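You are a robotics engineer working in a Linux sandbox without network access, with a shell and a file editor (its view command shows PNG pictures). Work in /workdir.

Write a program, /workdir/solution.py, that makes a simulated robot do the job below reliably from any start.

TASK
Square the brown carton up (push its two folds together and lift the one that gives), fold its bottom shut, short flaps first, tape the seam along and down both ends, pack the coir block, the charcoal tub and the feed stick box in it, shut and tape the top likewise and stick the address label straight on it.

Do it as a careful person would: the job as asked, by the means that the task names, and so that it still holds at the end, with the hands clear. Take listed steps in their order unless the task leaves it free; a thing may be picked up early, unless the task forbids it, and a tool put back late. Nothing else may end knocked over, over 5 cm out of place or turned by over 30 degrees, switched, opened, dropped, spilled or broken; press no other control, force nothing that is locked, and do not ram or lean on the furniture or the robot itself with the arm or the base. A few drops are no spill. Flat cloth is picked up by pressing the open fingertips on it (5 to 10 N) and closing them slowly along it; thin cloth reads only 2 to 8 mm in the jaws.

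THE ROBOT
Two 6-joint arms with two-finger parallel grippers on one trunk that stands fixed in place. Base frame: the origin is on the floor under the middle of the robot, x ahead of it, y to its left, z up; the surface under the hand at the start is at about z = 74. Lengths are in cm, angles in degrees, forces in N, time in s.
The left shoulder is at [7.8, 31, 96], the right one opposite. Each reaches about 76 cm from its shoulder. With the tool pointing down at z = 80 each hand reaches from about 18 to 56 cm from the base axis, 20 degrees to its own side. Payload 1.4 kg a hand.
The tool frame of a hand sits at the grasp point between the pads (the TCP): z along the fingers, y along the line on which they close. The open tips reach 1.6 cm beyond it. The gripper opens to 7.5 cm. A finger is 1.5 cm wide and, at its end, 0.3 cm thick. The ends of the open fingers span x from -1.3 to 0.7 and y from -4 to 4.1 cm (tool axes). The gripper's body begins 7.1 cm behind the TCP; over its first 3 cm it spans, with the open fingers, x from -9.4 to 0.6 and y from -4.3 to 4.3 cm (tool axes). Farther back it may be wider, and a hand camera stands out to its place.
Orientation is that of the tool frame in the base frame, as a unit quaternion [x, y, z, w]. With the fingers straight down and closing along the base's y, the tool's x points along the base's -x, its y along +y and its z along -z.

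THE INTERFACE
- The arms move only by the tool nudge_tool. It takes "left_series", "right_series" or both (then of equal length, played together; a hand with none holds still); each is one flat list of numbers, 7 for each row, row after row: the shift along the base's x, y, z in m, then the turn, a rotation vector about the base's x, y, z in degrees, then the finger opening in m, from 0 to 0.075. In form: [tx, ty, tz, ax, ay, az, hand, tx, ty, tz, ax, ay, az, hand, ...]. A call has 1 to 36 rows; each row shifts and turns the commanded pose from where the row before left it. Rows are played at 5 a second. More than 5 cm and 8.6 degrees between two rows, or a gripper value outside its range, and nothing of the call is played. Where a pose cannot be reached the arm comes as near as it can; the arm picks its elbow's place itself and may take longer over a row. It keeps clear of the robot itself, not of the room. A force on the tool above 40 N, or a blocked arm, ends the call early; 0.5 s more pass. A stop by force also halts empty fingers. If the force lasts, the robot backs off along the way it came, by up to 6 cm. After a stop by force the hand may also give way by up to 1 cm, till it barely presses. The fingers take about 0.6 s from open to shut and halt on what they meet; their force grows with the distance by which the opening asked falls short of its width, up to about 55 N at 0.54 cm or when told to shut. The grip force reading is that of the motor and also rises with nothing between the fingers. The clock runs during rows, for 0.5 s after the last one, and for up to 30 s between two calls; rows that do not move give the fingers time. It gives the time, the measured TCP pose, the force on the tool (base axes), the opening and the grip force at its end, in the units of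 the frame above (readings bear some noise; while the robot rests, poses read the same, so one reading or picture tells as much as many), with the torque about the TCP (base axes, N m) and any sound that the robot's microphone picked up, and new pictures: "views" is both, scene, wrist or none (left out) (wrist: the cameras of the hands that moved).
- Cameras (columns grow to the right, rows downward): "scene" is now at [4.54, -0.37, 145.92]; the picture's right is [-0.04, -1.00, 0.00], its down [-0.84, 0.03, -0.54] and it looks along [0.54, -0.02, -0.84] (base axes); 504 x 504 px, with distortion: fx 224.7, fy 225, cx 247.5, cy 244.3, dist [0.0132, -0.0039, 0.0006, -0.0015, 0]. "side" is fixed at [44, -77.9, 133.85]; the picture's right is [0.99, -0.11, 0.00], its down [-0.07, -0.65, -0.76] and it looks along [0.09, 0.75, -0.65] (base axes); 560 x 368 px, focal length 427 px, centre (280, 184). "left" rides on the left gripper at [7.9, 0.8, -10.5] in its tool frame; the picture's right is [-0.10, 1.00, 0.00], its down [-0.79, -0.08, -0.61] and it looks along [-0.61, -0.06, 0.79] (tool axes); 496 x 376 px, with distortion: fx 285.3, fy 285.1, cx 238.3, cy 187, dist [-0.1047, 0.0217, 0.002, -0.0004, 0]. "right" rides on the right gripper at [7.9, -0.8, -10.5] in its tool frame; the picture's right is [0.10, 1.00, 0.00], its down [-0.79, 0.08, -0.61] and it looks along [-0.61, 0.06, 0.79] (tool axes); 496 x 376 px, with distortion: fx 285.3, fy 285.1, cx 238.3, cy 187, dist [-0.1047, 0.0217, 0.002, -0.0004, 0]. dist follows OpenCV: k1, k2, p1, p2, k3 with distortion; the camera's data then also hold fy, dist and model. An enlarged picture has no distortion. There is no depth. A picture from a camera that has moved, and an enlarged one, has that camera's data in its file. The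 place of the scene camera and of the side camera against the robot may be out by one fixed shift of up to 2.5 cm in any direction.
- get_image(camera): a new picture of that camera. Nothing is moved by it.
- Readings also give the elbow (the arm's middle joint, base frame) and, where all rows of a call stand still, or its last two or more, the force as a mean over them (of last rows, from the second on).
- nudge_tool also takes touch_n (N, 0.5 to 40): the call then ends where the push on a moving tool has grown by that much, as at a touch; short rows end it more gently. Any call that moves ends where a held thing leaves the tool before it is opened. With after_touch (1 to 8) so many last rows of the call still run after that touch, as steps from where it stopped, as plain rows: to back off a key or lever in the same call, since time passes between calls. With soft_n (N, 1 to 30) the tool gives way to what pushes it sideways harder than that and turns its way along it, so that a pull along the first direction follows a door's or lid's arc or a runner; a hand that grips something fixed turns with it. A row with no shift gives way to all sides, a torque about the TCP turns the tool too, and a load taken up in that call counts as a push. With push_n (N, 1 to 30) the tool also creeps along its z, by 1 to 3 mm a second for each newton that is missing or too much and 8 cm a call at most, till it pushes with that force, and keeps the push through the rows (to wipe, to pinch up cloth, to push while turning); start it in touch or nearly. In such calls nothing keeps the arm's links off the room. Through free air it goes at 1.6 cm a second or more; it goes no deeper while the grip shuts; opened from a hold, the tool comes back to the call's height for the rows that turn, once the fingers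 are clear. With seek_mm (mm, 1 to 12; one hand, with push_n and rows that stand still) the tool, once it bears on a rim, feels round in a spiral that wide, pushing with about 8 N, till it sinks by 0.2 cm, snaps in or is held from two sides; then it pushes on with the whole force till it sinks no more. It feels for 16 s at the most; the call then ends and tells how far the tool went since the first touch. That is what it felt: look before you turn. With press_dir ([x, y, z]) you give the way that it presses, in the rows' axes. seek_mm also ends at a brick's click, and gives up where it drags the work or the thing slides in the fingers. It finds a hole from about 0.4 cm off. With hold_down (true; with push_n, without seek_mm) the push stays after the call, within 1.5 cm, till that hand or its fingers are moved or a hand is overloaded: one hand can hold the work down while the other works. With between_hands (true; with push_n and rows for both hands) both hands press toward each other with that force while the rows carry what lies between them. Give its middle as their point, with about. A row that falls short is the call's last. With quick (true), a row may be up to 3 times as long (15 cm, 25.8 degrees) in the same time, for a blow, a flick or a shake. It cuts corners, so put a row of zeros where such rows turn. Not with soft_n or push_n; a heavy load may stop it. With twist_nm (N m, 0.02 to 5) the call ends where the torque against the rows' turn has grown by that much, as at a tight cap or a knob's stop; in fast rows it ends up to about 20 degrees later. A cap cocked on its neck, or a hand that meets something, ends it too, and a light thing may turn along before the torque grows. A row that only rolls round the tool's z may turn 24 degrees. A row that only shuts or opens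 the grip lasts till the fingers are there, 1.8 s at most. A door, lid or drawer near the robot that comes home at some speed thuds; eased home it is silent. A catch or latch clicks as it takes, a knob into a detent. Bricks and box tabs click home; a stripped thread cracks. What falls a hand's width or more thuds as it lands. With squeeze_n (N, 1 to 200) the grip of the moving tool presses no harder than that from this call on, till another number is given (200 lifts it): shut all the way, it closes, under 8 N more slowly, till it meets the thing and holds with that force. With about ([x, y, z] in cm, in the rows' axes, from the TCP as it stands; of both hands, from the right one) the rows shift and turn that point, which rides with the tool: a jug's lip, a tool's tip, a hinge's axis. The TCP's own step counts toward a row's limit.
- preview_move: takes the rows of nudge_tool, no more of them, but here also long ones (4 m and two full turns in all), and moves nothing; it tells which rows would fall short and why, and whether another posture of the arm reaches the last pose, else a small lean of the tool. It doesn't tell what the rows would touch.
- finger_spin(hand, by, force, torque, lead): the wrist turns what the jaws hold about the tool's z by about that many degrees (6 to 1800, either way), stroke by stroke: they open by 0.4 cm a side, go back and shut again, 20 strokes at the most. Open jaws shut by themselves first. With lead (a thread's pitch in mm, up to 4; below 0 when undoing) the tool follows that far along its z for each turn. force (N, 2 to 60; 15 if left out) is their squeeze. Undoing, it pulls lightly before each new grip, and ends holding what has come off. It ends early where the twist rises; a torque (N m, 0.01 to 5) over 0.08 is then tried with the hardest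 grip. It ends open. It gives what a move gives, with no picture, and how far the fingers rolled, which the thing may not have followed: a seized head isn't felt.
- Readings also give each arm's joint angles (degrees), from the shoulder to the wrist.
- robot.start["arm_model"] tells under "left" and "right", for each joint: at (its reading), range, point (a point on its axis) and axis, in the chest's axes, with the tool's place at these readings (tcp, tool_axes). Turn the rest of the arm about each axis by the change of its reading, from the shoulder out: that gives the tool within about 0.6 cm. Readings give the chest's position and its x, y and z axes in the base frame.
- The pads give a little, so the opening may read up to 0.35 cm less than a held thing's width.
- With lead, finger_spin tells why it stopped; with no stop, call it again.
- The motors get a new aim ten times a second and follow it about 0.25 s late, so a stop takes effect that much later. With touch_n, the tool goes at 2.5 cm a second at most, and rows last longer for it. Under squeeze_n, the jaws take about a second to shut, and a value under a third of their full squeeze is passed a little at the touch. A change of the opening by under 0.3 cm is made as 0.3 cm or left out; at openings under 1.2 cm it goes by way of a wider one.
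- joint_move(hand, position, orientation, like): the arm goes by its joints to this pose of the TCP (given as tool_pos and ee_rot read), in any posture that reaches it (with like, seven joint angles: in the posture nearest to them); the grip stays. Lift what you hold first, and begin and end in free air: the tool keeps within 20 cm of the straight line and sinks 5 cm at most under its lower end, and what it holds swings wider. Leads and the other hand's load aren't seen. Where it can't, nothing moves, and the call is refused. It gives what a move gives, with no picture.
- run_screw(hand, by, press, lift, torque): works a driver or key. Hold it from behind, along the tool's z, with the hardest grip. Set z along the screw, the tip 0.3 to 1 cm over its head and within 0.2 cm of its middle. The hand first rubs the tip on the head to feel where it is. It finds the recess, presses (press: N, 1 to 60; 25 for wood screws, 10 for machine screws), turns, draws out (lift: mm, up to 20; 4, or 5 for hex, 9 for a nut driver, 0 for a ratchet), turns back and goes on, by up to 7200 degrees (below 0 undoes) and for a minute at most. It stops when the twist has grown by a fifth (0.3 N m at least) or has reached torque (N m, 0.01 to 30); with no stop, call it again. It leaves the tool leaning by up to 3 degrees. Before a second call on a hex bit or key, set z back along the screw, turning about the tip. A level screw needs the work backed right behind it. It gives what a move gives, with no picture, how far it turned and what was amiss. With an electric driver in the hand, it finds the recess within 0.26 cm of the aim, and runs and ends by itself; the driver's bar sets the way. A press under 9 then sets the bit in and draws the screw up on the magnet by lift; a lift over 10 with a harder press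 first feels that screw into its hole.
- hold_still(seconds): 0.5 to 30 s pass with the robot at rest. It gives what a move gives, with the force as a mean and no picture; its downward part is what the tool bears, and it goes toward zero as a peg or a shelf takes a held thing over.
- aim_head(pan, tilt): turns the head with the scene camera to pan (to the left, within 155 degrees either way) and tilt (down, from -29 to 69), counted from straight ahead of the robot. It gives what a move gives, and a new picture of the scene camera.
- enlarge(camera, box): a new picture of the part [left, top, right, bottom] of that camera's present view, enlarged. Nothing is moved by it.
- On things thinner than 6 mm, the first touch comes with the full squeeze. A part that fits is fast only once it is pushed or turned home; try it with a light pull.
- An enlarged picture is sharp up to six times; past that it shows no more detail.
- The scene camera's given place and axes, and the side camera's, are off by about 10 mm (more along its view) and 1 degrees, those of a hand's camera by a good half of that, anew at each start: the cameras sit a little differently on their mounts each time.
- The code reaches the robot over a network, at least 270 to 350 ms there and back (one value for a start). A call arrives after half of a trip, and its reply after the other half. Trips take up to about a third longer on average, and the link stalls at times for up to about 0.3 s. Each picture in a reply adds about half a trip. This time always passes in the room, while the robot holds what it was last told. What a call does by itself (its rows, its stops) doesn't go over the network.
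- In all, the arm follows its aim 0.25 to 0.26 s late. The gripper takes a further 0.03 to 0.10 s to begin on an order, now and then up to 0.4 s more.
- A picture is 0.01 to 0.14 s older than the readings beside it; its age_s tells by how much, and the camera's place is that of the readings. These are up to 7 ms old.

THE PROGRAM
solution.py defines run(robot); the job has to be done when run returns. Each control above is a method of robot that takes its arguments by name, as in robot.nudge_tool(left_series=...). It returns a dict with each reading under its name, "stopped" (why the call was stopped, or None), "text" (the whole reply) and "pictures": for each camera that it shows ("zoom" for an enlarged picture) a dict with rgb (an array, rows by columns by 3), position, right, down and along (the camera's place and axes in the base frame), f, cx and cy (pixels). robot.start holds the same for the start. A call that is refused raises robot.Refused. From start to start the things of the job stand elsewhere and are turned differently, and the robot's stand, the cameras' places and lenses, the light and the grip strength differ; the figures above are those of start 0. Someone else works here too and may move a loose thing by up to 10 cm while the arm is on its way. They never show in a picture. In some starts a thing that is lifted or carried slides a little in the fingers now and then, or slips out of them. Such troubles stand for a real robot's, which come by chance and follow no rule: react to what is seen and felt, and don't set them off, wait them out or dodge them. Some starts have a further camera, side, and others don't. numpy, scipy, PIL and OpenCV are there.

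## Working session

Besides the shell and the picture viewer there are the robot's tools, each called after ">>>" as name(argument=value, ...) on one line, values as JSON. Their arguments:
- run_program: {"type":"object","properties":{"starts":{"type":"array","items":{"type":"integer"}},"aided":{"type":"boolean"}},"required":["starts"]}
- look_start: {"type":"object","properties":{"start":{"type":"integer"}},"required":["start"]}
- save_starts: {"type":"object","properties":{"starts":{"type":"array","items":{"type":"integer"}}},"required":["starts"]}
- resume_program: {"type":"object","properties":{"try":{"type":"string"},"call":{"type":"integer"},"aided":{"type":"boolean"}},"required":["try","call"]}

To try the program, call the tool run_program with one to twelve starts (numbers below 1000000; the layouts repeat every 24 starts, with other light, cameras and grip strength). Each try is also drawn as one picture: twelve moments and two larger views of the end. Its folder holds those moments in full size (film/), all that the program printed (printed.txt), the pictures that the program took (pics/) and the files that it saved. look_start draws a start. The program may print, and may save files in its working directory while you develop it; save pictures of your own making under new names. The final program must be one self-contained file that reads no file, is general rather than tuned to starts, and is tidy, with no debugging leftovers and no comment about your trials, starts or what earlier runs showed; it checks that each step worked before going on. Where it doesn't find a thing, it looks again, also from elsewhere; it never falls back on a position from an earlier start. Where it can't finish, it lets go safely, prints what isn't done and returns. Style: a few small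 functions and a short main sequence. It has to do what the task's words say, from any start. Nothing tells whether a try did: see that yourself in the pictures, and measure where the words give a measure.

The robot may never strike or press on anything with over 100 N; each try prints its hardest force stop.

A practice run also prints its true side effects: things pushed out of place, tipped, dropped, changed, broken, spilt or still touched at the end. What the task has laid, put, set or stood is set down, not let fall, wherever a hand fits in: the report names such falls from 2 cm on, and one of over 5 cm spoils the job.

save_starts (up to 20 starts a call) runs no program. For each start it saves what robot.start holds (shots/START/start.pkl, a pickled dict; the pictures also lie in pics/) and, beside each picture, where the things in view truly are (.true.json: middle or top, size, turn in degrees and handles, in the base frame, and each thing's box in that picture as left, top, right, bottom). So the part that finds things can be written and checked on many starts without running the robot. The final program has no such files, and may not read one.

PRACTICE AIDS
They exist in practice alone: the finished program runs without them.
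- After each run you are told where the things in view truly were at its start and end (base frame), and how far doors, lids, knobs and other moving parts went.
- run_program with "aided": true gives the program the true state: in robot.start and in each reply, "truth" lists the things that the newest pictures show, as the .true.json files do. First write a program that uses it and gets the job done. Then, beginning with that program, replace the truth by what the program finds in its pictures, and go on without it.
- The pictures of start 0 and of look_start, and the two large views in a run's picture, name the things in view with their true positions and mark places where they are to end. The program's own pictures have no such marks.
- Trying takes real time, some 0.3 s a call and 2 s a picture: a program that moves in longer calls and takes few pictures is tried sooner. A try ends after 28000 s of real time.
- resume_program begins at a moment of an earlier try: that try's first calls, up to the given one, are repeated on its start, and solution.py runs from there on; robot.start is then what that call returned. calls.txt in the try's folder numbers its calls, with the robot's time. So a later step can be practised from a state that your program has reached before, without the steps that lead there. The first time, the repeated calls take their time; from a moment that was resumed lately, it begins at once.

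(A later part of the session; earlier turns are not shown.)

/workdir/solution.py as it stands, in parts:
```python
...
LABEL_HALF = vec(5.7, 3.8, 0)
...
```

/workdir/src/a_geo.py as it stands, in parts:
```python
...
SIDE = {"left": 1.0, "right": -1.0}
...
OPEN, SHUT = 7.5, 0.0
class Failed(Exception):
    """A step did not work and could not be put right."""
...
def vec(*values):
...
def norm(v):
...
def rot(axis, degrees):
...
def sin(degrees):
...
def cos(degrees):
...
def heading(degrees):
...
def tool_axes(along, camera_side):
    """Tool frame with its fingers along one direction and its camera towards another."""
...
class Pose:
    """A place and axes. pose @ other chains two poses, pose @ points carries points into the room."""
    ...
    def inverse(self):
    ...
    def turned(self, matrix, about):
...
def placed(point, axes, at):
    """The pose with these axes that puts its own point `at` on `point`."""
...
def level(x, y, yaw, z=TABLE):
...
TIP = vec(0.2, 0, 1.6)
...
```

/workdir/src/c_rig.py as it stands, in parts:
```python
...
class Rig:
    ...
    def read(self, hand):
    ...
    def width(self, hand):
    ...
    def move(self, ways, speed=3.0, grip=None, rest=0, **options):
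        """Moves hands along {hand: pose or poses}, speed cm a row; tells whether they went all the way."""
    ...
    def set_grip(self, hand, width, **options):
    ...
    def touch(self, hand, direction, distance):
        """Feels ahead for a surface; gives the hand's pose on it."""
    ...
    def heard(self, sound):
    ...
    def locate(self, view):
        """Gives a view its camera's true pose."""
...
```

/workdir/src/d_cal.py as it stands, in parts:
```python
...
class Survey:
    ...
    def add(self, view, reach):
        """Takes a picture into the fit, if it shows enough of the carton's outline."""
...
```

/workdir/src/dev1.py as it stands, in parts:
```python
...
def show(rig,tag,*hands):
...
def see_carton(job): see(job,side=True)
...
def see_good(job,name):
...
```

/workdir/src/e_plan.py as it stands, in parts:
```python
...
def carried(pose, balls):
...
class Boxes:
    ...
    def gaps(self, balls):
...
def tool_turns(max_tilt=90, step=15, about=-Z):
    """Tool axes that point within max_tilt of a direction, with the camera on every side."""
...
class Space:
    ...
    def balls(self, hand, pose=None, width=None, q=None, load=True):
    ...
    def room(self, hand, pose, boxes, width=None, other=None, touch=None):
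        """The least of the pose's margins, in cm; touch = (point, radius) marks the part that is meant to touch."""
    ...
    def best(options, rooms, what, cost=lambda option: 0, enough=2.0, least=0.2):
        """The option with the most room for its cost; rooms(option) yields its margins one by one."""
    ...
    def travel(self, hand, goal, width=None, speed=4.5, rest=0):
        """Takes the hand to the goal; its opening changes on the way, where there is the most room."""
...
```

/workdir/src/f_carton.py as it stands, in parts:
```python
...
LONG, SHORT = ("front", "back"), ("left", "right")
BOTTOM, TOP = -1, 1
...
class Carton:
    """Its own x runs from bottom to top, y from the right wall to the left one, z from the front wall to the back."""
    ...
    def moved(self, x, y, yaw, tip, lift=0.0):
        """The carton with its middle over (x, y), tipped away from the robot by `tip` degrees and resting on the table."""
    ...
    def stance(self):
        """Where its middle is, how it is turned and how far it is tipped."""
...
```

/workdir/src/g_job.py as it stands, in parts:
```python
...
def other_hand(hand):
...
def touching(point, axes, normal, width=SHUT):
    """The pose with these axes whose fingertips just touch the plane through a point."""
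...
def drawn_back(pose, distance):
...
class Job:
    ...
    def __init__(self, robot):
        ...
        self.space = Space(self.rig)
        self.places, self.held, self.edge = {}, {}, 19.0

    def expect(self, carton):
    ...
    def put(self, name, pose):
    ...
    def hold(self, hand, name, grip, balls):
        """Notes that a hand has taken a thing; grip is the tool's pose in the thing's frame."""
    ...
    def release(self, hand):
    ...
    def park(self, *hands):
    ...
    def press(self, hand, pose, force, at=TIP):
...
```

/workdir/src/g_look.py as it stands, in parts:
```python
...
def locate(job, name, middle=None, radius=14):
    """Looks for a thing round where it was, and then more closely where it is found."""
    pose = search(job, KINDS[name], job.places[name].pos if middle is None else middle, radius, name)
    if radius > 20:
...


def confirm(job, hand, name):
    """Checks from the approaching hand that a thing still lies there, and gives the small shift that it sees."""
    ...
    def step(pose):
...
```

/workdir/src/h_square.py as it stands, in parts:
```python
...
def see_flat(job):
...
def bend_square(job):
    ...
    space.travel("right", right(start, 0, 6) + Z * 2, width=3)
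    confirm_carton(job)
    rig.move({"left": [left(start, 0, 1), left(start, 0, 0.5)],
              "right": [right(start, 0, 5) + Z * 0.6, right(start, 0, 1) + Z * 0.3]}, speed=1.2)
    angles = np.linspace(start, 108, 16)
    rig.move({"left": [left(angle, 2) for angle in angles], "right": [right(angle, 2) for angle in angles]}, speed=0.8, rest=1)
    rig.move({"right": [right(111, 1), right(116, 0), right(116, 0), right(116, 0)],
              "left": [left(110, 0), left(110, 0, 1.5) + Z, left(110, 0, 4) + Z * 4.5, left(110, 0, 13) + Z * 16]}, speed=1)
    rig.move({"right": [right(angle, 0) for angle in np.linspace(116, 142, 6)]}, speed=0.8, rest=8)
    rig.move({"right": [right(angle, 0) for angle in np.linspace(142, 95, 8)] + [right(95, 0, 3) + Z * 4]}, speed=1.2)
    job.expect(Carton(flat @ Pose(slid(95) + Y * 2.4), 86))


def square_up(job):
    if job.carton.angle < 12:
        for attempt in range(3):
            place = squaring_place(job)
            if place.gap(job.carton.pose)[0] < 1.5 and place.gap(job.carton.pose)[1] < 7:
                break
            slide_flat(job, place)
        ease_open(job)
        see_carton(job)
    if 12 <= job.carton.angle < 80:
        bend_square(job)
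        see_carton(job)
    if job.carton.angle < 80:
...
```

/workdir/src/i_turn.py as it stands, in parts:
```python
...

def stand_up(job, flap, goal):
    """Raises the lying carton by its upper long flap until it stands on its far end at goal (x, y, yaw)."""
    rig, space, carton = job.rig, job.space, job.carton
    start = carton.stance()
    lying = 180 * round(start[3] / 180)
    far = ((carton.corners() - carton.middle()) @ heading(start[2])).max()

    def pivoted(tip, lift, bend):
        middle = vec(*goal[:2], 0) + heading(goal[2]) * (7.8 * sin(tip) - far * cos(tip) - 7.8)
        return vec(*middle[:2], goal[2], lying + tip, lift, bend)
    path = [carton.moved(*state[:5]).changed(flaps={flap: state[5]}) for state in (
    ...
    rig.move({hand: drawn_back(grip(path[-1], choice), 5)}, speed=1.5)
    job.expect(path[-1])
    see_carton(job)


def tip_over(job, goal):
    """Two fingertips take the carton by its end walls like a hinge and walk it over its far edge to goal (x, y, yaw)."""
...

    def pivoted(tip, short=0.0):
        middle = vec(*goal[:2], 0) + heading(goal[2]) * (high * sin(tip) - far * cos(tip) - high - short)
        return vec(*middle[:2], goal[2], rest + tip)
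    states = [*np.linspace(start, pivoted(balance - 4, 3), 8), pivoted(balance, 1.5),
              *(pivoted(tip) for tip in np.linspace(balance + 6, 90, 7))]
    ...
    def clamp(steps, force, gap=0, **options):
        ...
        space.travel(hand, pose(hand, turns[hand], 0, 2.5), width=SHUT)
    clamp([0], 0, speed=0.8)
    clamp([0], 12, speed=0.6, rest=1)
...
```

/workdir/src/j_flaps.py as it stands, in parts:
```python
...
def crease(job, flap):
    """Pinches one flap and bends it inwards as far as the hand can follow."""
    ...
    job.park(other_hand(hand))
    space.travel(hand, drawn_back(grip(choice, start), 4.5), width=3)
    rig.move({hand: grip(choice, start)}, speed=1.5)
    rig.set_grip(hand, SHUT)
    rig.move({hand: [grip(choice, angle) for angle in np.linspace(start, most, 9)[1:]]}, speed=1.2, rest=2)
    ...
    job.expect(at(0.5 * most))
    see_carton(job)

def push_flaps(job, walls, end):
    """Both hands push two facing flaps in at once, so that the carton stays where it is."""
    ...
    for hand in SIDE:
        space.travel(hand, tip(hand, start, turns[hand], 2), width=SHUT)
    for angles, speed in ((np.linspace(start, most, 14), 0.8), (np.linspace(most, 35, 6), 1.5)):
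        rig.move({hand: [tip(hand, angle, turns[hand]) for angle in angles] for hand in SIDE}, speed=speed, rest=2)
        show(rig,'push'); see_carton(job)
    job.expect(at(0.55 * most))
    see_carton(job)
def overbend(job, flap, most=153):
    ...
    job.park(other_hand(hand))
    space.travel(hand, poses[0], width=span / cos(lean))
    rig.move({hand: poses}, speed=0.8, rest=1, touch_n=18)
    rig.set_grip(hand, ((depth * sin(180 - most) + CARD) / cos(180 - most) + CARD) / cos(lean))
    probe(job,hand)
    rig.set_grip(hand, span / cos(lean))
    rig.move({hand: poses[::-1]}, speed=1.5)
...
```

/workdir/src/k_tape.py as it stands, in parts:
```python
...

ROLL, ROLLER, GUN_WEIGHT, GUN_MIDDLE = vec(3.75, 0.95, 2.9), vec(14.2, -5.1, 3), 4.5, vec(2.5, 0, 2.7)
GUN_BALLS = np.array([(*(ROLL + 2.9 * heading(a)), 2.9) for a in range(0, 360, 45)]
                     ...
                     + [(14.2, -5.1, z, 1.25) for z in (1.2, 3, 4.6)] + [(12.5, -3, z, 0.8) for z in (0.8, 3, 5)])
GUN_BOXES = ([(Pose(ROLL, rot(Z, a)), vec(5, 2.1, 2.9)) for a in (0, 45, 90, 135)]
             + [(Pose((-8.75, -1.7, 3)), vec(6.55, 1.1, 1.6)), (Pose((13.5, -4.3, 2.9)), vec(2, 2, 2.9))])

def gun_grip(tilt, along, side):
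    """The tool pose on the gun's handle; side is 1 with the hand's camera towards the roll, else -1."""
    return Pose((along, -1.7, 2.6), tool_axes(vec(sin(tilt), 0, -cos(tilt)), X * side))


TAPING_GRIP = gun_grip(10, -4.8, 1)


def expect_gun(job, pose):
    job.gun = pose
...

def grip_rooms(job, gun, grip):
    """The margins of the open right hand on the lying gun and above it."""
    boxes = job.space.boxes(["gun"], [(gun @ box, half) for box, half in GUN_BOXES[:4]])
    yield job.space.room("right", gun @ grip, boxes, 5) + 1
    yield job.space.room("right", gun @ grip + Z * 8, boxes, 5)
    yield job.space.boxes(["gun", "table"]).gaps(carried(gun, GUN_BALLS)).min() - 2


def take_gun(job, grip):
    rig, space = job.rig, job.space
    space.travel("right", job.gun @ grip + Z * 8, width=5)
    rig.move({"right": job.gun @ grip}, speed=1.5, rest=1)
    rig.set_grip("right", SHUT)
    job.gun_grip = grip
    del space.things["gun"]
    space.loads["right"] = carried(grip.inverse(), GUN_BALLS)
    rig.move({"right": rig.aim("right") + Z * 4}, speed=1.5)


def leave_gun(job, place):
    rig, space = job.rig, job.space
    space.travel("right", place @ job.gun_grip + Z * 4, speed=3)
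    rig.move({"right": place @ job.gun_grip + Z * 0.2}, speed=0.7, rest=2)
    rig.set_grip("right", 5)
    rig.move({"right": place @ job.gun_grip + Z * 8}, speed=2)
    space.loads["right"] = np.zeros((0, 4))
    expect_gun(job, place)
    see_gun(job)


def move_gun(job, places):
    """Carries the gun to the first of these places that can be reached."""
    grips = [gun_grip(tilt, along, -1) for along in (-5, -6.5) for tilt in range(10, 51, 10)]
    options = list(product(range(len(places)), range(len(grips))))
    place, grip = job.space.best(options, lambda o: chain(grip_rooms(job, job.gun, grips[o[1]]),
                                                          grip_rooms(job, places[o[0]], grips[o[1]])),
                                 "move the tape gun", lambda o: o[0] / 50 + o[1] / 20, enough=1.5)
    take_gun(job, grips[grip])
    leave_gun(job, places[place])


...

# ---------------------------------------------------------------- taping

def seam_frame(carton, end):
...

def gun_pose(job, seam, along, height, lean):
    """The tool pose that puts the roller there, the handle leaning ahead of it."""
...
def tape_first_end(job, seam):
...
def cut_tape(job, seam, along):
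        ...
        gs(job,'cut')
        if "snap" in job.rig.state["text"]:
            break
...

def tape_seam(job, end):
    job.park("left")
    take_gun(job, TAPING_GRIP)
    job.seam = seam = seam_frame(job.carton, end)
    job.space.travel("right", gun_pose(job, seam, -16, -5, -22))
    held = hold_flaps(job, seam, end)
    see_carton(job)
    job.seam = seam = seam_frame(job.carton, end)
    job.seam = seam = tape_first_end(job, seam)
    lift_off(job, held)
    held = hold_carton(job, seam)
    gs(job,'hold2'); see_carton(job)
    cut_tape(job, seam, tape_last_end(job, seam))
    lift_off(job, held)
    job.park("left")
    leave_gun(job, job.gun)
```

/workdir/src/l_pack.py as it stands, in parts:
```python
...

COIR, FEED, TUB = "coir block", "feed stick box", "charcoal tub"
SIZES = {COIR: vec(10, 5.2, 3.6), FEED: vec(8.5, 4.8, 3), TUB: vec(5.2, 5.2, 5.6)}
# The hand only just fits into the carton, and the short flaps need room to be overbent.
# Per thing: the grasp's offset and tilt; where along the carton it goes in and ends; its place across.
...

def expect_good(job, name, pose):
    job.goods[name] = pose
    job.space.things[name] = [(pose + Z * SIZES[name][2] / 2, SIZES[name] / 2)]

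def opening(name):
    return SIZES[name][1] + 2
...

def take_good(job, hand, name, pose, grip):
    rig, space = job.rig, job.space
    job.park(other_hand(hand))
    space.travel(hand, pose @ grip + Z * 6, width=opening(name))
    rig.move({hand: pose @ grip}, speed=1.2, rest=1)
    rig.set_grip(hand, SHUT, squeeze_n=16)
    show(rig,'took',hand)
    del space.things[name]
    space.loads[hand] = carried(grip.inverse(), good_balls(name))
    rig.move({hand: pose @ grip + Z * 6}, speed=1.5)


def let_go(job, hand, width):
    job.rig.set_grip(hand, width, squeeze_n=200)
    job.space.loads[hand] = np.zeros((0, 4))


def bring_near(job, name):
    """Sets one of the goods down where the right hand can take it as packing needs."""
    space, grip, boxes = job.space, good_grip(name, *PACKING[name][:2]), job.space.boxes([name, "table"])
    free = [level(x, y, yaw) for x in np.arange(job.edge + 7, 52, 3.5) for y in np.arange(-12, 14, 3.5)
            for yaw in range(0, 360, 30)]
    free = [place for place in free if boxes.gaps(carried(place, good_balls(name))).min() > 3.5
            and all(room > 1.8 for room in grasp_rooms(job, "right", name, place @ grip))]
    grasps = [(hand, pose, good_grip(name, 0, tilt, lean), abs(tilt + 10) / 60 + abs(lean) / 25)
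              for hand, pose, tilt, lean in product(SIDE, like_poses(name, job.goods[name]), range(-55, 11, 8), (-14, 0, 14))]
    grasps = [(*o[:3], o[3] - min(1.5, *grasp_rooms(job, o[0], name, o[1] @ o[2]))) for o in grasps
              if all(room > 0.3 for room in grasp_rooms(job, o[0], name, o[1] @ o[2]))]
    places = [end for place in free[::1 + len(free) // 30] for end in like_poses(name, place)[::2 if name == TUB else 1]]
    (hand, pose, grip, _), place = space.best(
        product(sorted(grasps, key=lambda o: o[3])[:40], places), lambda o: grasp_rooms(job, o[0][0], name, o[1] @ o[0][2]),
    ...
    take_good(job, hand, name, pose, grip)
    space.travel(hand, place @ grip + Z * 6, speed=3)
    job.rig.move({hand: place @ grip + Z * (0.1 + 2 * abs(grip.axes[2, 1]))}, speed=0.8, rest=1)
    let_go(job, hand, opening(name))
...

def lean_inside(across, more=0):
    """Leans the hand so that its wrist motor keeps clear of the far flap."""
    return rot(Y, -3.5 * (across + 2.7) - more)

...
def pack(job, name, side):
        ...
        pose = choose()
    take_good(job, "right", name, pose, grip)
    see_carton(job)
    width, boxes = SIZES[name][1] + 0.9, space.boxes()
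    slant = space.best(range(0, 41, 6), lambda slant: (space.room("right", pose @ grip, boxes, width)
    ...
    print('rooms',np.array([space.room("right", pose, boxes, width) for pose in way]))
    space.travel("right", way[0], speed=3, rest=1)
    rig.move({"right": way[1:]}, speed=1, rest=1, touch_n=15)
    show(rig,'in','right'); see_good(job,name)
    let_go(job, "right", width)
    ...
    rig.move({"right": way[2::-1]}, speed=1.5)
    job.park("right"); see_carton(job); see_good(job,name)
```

```bash
cd /workdir; rm -f .gitignore; python - <<'E'
import re
p='src/i_turn.py'; s=open(p).read()
s=s.replace('''def stand_up(job, flap, goal):
    """Raises the lying carton by its upper long flap until it stands on its far end at goal (x, y, yaw)."""
    rig, space, carton = job.rig, job.space, job.carton
    start = carton.stance()
    lying = 180 * round(start[3] / 180)
''','''def lying_place(job, place):
    return vec(max(49, job.edge + 17), place[1] + 3, 25)


def working_place(job):
    """Where the carton is to stand (x, y, yaw): with its seam in the gun's reach and room round it."""
    things, square = job.space.boxes(["carton", "table"]), Carton(Pose(), 90)

    def rooms(place):
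        yield things.gaps(square.moved(*place, 90).balls()).min()
        yield things.gaps(square.moved(*lying_place(job, place), 180).balls()).min() + 3
    places = product(np.arange(max(42.5, job.edge + 13), 50.6, 1.5), range(-27, -14, 2), [30])
    return vec(*job.space.best(places, rooms, "make room for the carton",
                               lambda place: norm(np.subtract(place[:2], (43, -21))) / 3, 10))


def stand_up(job, goal):
    """Raises the lying carton by its upper long flap until it stands on its top at goal (x, y, yaw)."""
    rig, space, carton, flap = job.rig, job.space, job.carton, ("back", BOTTOM)
    start = carton.stance()
''').replace("goal[2], lying + tip, lift, bend)","goal[2], tip, lift, bend)")
s=s.replace('''width=5)
    rig.move({hand: entry(choice)}''','''width=5)
    confirm_carton(job)
    rig.move({hand: entry(choice)}''')
s=s.replace('''    job.expect(path[-1])
    see_carton(job)


def tip_over''','''    job.expect(path[-1])


def tip_over''')
s=s.replace('''    def pivoted(tip, short=0.0):
        middle = vec(*goal[:2], 0) + heading(goal[2]) * (high * sin(tip) - far * cos(tip) - high - short)
        return vec(*middle[:2], goal[2], rest + tip)
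    states = [*np.linspace(start, pivoted(balance - 4, 3), 8),''','''    def pivoted(tip, short=0.0):
        middle = vec(*goal[:2], 0) + heading(goal[2]) * (high * sin(tip) - far * cos(tip) - high - short)
        return vec(*middle[:2], goal[2], rest + tip, np.interp(tip - balance, (-5, 0, 12), (0.6, 0.6, 0)))
    states = [*np.linspace(vec(*start, 0), pivoted(balance - 4, 3), 8),''')
a=s.index('    clamp([0], 0, speed=0.8)')
s=s[:a]+'''    confirm_carton(job)
    clamp([0], 0, speed=0.8)
    clamp([0], 12, speed=0.6, rest=1)
    for steps in (range(1, 9), range(9, 16)):
        clamp(steps, 12, speed=1.0, rest=1)
    clamp([15], 0, speed=0.6)
    clamp([15], 0, 2.5, speed=1)
    job.expect(path[-1])


def turn_to(job, tip):
    """Turns the carton on until it is tipped by this much: 90 is bottom up, 270 upright."""
    for attempt in range(3):
        now = 90 * round(job.carton.stance()[3] / 90)
        if now >= tip:
            return
        if now == 0:
            job.place = working_place(job)
            stand_up(job, job.place)
        else:
            tip_over(job, lying_place(job, job.place) if now == 90 else job.place)
        see_carton(job)
    raise Failed("the carton did not turn over")
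'''
open(p,'w').write(s)

p='src/j_flaps.py'; s=open(p).read()
s=s.replace("        show(rig,'push'); see_carton(job)\n","").replace("    probe(job,hand)\n","")
s=s.replace('''width=3)
    rig.move({hand: grip(choice, start)}''','''width=3)
    confirm_carton(job)
    rig.move({hand: grip(choice, start)}''')
s=s.replace('''turns[hand], 2), width=SHUT)
''','''turns[hand], 2), width=SHUT)
    confirm_carton(job)
''')
s=s.replace('''width=span / cos(lean))
    rig.move''','''width=span / cos(lean))
    confirm_carton(job)
    rig.move''')
s=s.rstrip()+'''


def fold_short_flaps(job, end):
    flaps = [(wall, end) for wall in SHORT]
    least = lambda: min(job.carton.flaps[flap] for flap in flaps)
    for flap in flaps:
        if end == BOTTOM and job.carton.flaps[flap] < 12:
            crease(job, flap)
    if least() < 38:
        push_flaps(job, SHORT, end)
    for flap in flaps:
        if 38 <= job.carton.flaps[flap] < 78:
            overbend(job, flap)
    if least() < 78:
        raise Failed("a short flap stands too high")


def fold_long_flaps(job, end):
    flaps = [(wall, end) for wall in LONG]
    least = lambda: min(job.carton.flaps[flap] for flap in flaps)
    for flap in flaps:
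        if job.carton.flaps[flap] < 22:
            crease(job, flap)
    if 22 <= least() < 38:
        push_flaps(job, LONG, end)
    if least() < 34:
        raise Failed("a long flap stands too high")
'''
open(p,'w').write(s)

p='src/k_tape.py'; s=open(p).read()
s=s.replace("ROLL, ROLLER, GUN_WEIGHT, GUN_MIDDLE = vec(3.75, 0.95, 2.9), vec(14.2, -5.1, 3), 4.5, vec(2.5, 0, 2.7)","GUN_WEIGHT, GUN_MIDDLE = 4.5, vec(2.5, 0, 2.7)")
a=s.index('GUN_BOXES = '); b=s.index('\n\ndef gun_grip'); s=s[:a]+s[b:]
a=s.index('def expect_gun'); b=s.index('# ---------------------------------------------------------------- taping')
s=s[:a]+'''def grip_rooms(job, gun, grip):
    """The margins of the open right hand on the lying gun and above it."""
    boxes = job.space.boxes([GUN], [(gun @ box, half) for box, half in KINDS[GUN].boxes[:4]])
    yield job.space.room("right", gun @ grip, boxes, 5) + 1
    yield job.space.room("right", gun @ grip + Z * 8, boxes, 5)


def take_gun(job, grip):
    rig, space = job.rig, job.space
    space.travel("right", job.places[GUN] @ grip + Z * 8, width=5, rest=1)
    confirm(job, "right", GUN)
    pose = job.places[GUN] @ grip
    rig.move({"right": [pose + Z * 5, pose]}, speed=1.5, rest=1)
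    if abs(rig.set_grip("right", SHUT) - 2.2) > 0.5:
        rig.set_grip("right", 5)
        raise Failed("the hand missed the tape gun's handle")
    job.hold("right", GUN, grip, GUN_BALLS)
    rig.move({"right": pose + Z * 4}, speed=1.5)


def leave_gun(job, place):
    rig, pose = job.rig, place @ job.held["right"][1]
    job.space.travel("right", pose + Z * 4, speed=3)
    rig.move({"right": pose + Z * 0.2}, speed=0.7, rest=2)
    rig.set_grip("right", 5)
    job.release("right")
    job.put(GUN, place)
    rig.move({"right": pose + Z * 8}, speed=2)
    job.park("right")
    locate(job, GUN, radius=20)


def move_gun(job, places):
    """Carries the gun to the first of these places that can be reached."""
    grips = [gun_grip(tilt, along, -1) for along in (-5, -6.5) for tilt in range(10, 51, 10)]
    place, grip = job.space.best(product(range(len(places)), range(len(grips))),
                                 lambda o: chain(grip_rooms(job, job.places[GUN], grips[o[1]]),
                                                 grip_rooms(job, places[o[0]], grips[o[1]])),
                                 "move the tape gun", lambda o: o[0] / 50 + o[1] / 20, enough=1.5)
    take_gun(job, grips[grip])
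    leave_gun(job, places[place])


def lay_gun_ready(job):
    """Lays the gun aside, turned so that the hand can take it the way round that taping needs."""
    if GUN in job.turned and min(grip_rooms(job, job.places[GUN], TAPING_GRIP)) > 0.5:
        return
    roll, things = job.homes[GUN] @ ROLL, job.space.boxes([GUN, "table"])
    gap = lambda place: things.gaps(carried(place, GUN_BALLS)).min()
    places = [placed(vec(x, y, roll[2]), rot(Z, yaw), ROLL) for x, y, yaw in product(
        np.arange(job.edge + 8, roll[0] + 1, 2), range(-62, -47, 2), (35, 42, 50, 60))]
    places = [place for place in places if gap(place) > 1.5 and min(grip_rooms(job, place, TAPING_GRIP)) > 1.2]
    move_gun(job, sorted(places, key=lambda place: norm(place @ ROLL - (41, -59, 77)) - min(gap(place), 8))[:40])
    job.turned.add(GUN)


def put_gun_back(job):
    for attempt in range(3):
        off, turn = job.places[GUN].gap(job.homes[GUN])
        if off < 2.5 and turn < 12:
            return
        move_gun(job, [job.homes[GUN] + shift for shift in (0 * X, -1.5 * X, Y - X)])
    raise Failed("the tape gun is not back in its place")


'''+s[b:]
s=s.replace("job.gun_grip","TAPING_GRIP")
s=s.replace("def gun_pose(job, seam,","def gun_pose(seam,").replace("gun_pose(job, seam,","gun_pose(seam,")
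s=re.sub(r"\n *gs\(job,[^\n]*","",s)
s=s.replace('if "snap" in job.rig.state["text"]:','if job.rig.heard("snap"):')
a=s.index('def tape_seam')
s=s[:a]+'''def tape_seam(job, end):
    lay_gun_ready(job)
    take_gun(job, TAPING_GRIP)
    seam = seam_frame(job.carton, end)
    job.space.travel("right", gun_pose(seam, -16, -5, -22))
    confirm_carton(job)
    held = hold_flaps(job, seam, end)
    see_carton(job, park=False)
    seam = tape_first_end(job, seam_frame(job.carton, end))
    lift_off(job, held)
    held = hold_carton(job, seam)
    cut_tape(job, seam, tape_last_end(job, seam))
    lift_off(job, held)
    job.park("left")
    leave_gun(job, job.places[GUN])
    see_carton(job)
'''
open(p,'w').write(s)

p='src/l_pack.py'; s=open(p).read()
a=s.index('COIR, FEED, TUB = '); b=s.index('# The hand only'); s=s[:a]+s[b:]
a=s.index('def expect_good'); b=s.index('def opening'); s=s[:a]+s[b:]
s=s.replace("job.goods[","job.places[")
a=s.index('def take_good'); b=s.index('def bring_near')
s=s[:a]+'''def take_good(job, hand, name, pose, grip):
    rig, space = job.rig, job.space
    job.park(other_hand(hand))
    space.travel(hand, pose @ grip + Z * 6, width=opening(name), rest=1)
    pose = confirm(job, hand, name) @ pose
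    rig.move({hand: [pose @ grip + Z * 4.5, pose @ grip]}, speed=1.2, rest=1)
    if abs(rig.set_grip(hand, SHUT, squeeze_n=16) - SIZES[name][1]) > 0.6:
        let_go(job, hand, opening(name))
        raise Failed("the hand missed the " + name)
    job.hold(hand, name, grip, good_balls(name))
    rig.move({hand: pose @ grip + Z * 6}, speed=1.5)


def let_go(job, hand, width):
    job.rig.set_grip(hand, width, squeeze_n=200)
    job.release(hand)


def set_down(job, hand, place):
    name, grip = job.held[hand]
    job.space.travel(hand, place @ grip + Z * 6, speed=3)
    job.rig.move({hand: place @ grip + Z * (0.1 + 2 * abs(grip.axes[2, 1]))}, speed=0.8, rest=1)
    let_go(job, hand, opening(name))
    job.put(name, place)
    job.rig.move({hand: place @ grip + Z * 6}, speed=1.5)
    job.park(hand)
    locate(job, name)


'''+s[b:]
s=s.replace('''for y in np.arange(-12, 14, 3.5)
            for yaw in range(0, 360, 30)]''','''for y in np.arange(leftmost, -16, -3.5)
            for yaw in range(0, 360, 30)]''').replace('''    free = [level(x, y, yaw)''','''    leftmost = min(12, max(job.homes[good].pos[1] for good in SIZES) - 3)
    free = [level(x, y, yaw)''')
a=s.index('    space.travel(hand, place @ grip + Z * 6, speed=3)\n    job.rig.move',s.index('def bring_near')); b=s.index('\n\ndef lean_inside')
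s=s[:a]+'    set_down(job, hand, place)\n'+s[b:]
s=s.replace('''    take_good(job, "right", name, pose, grip)
    see_carton(job)
''','''    take_good(job, "right", name, pose, grip)
''')
s=re.sub(r"\n *print\('rooms'[^\n]*","",s); s=re.sub(r"\n *show\(rig,[^\n]*","",s)
s=s.replace('''speed=3, rest=1)
    rig.move({"right": way[1:]}''','''speed=3, rest=1)
    confirm_carton(job)
    rig.move({"right": way[1:]}''')
s=s.replace('''    job.park("right"); see_carton(job); see_good(job,name)''','''    see_carton(job)''')
open(p,'w').write(s.rstrip()+'\n')

p='src/g_job.py'; s=open(p).read()
s=s.replace("self.places, self.held, self.edge = {}, {}, 19.0","self.places, self.held, self.turned, self.edge = {}, {}, set(), 19.0")
open(p,'w').write(s)
E
cat > src/m_label.py <<'E'


# ---------------------------------------------------------------- the address label
# The label's frame has x along it, away from the end that sticks out of the feeder.

def label_grip(pitch, side, depth=1.5):
    """The tool pose that pinches the label's near end by its faces."""
    return placed(X * (depth - LABEL_HALF[0]), tool_axes(vec(cos(pitch), 0, -sin(pitch)), Y * side), Z * TIP[2])


def way_down(job, side):
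    """The hand's poses that let the label's drooping end down on the top first, then the rest."""
    seam = seam_frame(job.carton, TOP)
    axes = seam.axes @ rot(Z, -90) @ label_grip(20, side).axes
    return [placed(seam @ vec(0, along, height), axes, Z * TIP[2])
            for along, height in ((5.7, 8), (5.7, 5.3), (6.5, 4), (7.2, 2.5), (7.5, 0.9))]


def take_label(job):
    """The left hand draws the label off its feeder; gives the side that the hand's camera is on."""
    rig, space, boxes = job.rig, job.space, job.space.boxes()
    pose = lambda o: job.places[LABEL] @ label_grip(*o)
    away = lambda o: pose(o) - job.places[LABEL].axes[:, 0] * 10 + Z * 6

    def rooms(o):
        yield space.room("left", pose(o), boxes, 3, touch=(pose(o) @ TIP, 5))
        yield min(space.room("left", at, boxes, 3) for at in (drawn_back(pose(o), 5), away(o)))
        yield min(space.room("left", at, boxes, SHUT, touch=(at @ TIP, 5)) for at in way_down(job, o[1]))
    choice = space.best(product(range(0, 46, 5), (1, -1)), rooms, "take the label", lambda o: abs(o[0] - 10) / 30)
    space.travel("left", drawn_back(pose(choice), 5), width=3, rest=2)
    confirm(job, "left", LABEL)
    rig.move({"left": [drawn_back(pose(choice), 4), pose(choice)]}, speed=1, rest=2)
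    rig.set_grip("left", SHUT)
    rig.move({"left": away(choice)}, speed=0.6, rest=1)
    droop = np.array([(4.5 * k - 3, y, -0.7 * k * k, 1) for k in (0, 1, 2) for y in (-3, 3)])
    space.loads["left"] = carried(label_grip(*choice).inverse(), droop)
    return choice[1]


def stick_label(job):
    """Lays the label along the seam; the right fingertips hold it while the left ones slip out, then press it on."""
    rig, space, seam = job.rig, job.space, seam_frame(job.carton, TOP)
    way = way_down(job, take_label(job))
    space.travel("left", way[0], speed=3, rest=2)
    job.release("left")
    rig.move({"left": way[1:]}, speed=0.6, rest=1)
    at = lambda axes, across, along: touching(seam @ vec(across, along, 0), axes, Z)
    boxes, left = space.boxes(), space.other("right")

    def rooms(axes):
        for across, along, other in ((0, 1, left), (-2.6, -1, None), (2.6, -1, None), (-2.6, 9, None), (2.6, 9, None)):
            pose = at(axes, across, along)
            yield space.room("right", pose, boxes, SHUT, other, (pose @ TIP, 6))
    axes = space.best(tool_turns(36, 12), rooms, "press the label on", lambda axes: 4 + 4 * axes[2, 2])
    space.travel("right", at(axes, 0, 1) + Z * 2, width=SHUT)
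    lower = Z * (rig.touch("right", -Z, 3.5).pos - at(axes, 0, 1).pos)[2]
    pressed = lambda across, along: job.press("right", at(axes, across, along) + lower, -Z * 9)
    rig.move({"right": pressed(0, 1)}, speed=0.6, rest=1)
    rig.set_grip("left", 1.2)
    rig.move({"left": [way[-1] + seam.axes @ vec(0, 5, 1.2), way[-1] + seam.axes @ vec(0, 9, 4)]}, speed=0.6)
    job.park("left")
    dabs = [at(axes, 0, 1) + Z * 1.8]
    for along, across in product((3.8, 6.3, 8.7, 1.3, -1.1), (0, -2.9, 2.9)):
        dabs += [at(axes, across, along) + Z * 1.8, pressed(across, along), pressed(across, along), at(axes, across, along) + Z * 1.8]
    rig.move({"right": dabs + [dabs[-1] + Z * 2]}, speed=1.2)
    job.park()
E
cat > src/y_main.py <<'E'


# ---------------------------------------------------------------- the job

def back_off(job):
    """After a step has failed: sets down what the hands hold, parks them and looks at the carton again."""
    rig = job.rig
    for hand in SIDE:
        name = job.held.get(hand, [None])[0]
        if name and rig.width(hand) < 1:
            job.release(hand)
        elif not name and rig.width(hand) > 0.15:
            rig.set_grip(hand, min(OPEN, rig.width(hand) + 0.6))
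        if job.space.boxes().gaps(job.space.balls(hand)).min() < 1:
            rig.move({hand: drawn_back(rig.pose(hand), 4) + Z}, speed=1)
    for hand, (name, _) in list(job.held.items()):
        leave_gun(job, job.places[GUN]) if name == GUN else set_down(job, hand, job.places[name])
    job.park()
    if job.carton.angle < 12:
        see_flat(job)
    else:
        see_carton(job)


def attempt(job, step, *arguments):
    for left in (2, 1, 0):
        try:
            return step(job, *arguments)
        except Failed as trouble:
            print("Trouble: %s." % trouble)
            back_off(job)
            if not left:
                raise


STEPS = [("find the things", get_to_know),
         ("lay the tape gun ready", lay_gun_ready),
         ("square the carton up", square_up),
         ("stand it bottom up", turn_to, 90),
         ("fold the bottom's short flaps", fold_short_flaps, BOTTOM),
         ("fold the bottom's long flaps", fold_long_flaps, BOTTOM),
         ("tape the bottom", tape_seam, BOTTOM),
         ("turn the carton upright", turn_to, 270),
         ("pack the coir block", pack, COIR, 1),
         ("pack the feed stick box", pack, FEED, -1),
         ("pack the charcoal tub", pack, TUB, 1),
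         ("fold the top's short flaps", fold_short_flaps, TOP),
         ("fold the top's long flaps", fold_long_flaps, TOP),
         ("tape the top", tape_seam, TOP),
         ("put the tape gun back", put_gun_back),
         ("stick the label on", stick_label)]
E
grep -n "job.gun\|job.goods\|see_good\|see_gun\|expect_g" src/[a-y]_*.py
```

```text
(no output)
```

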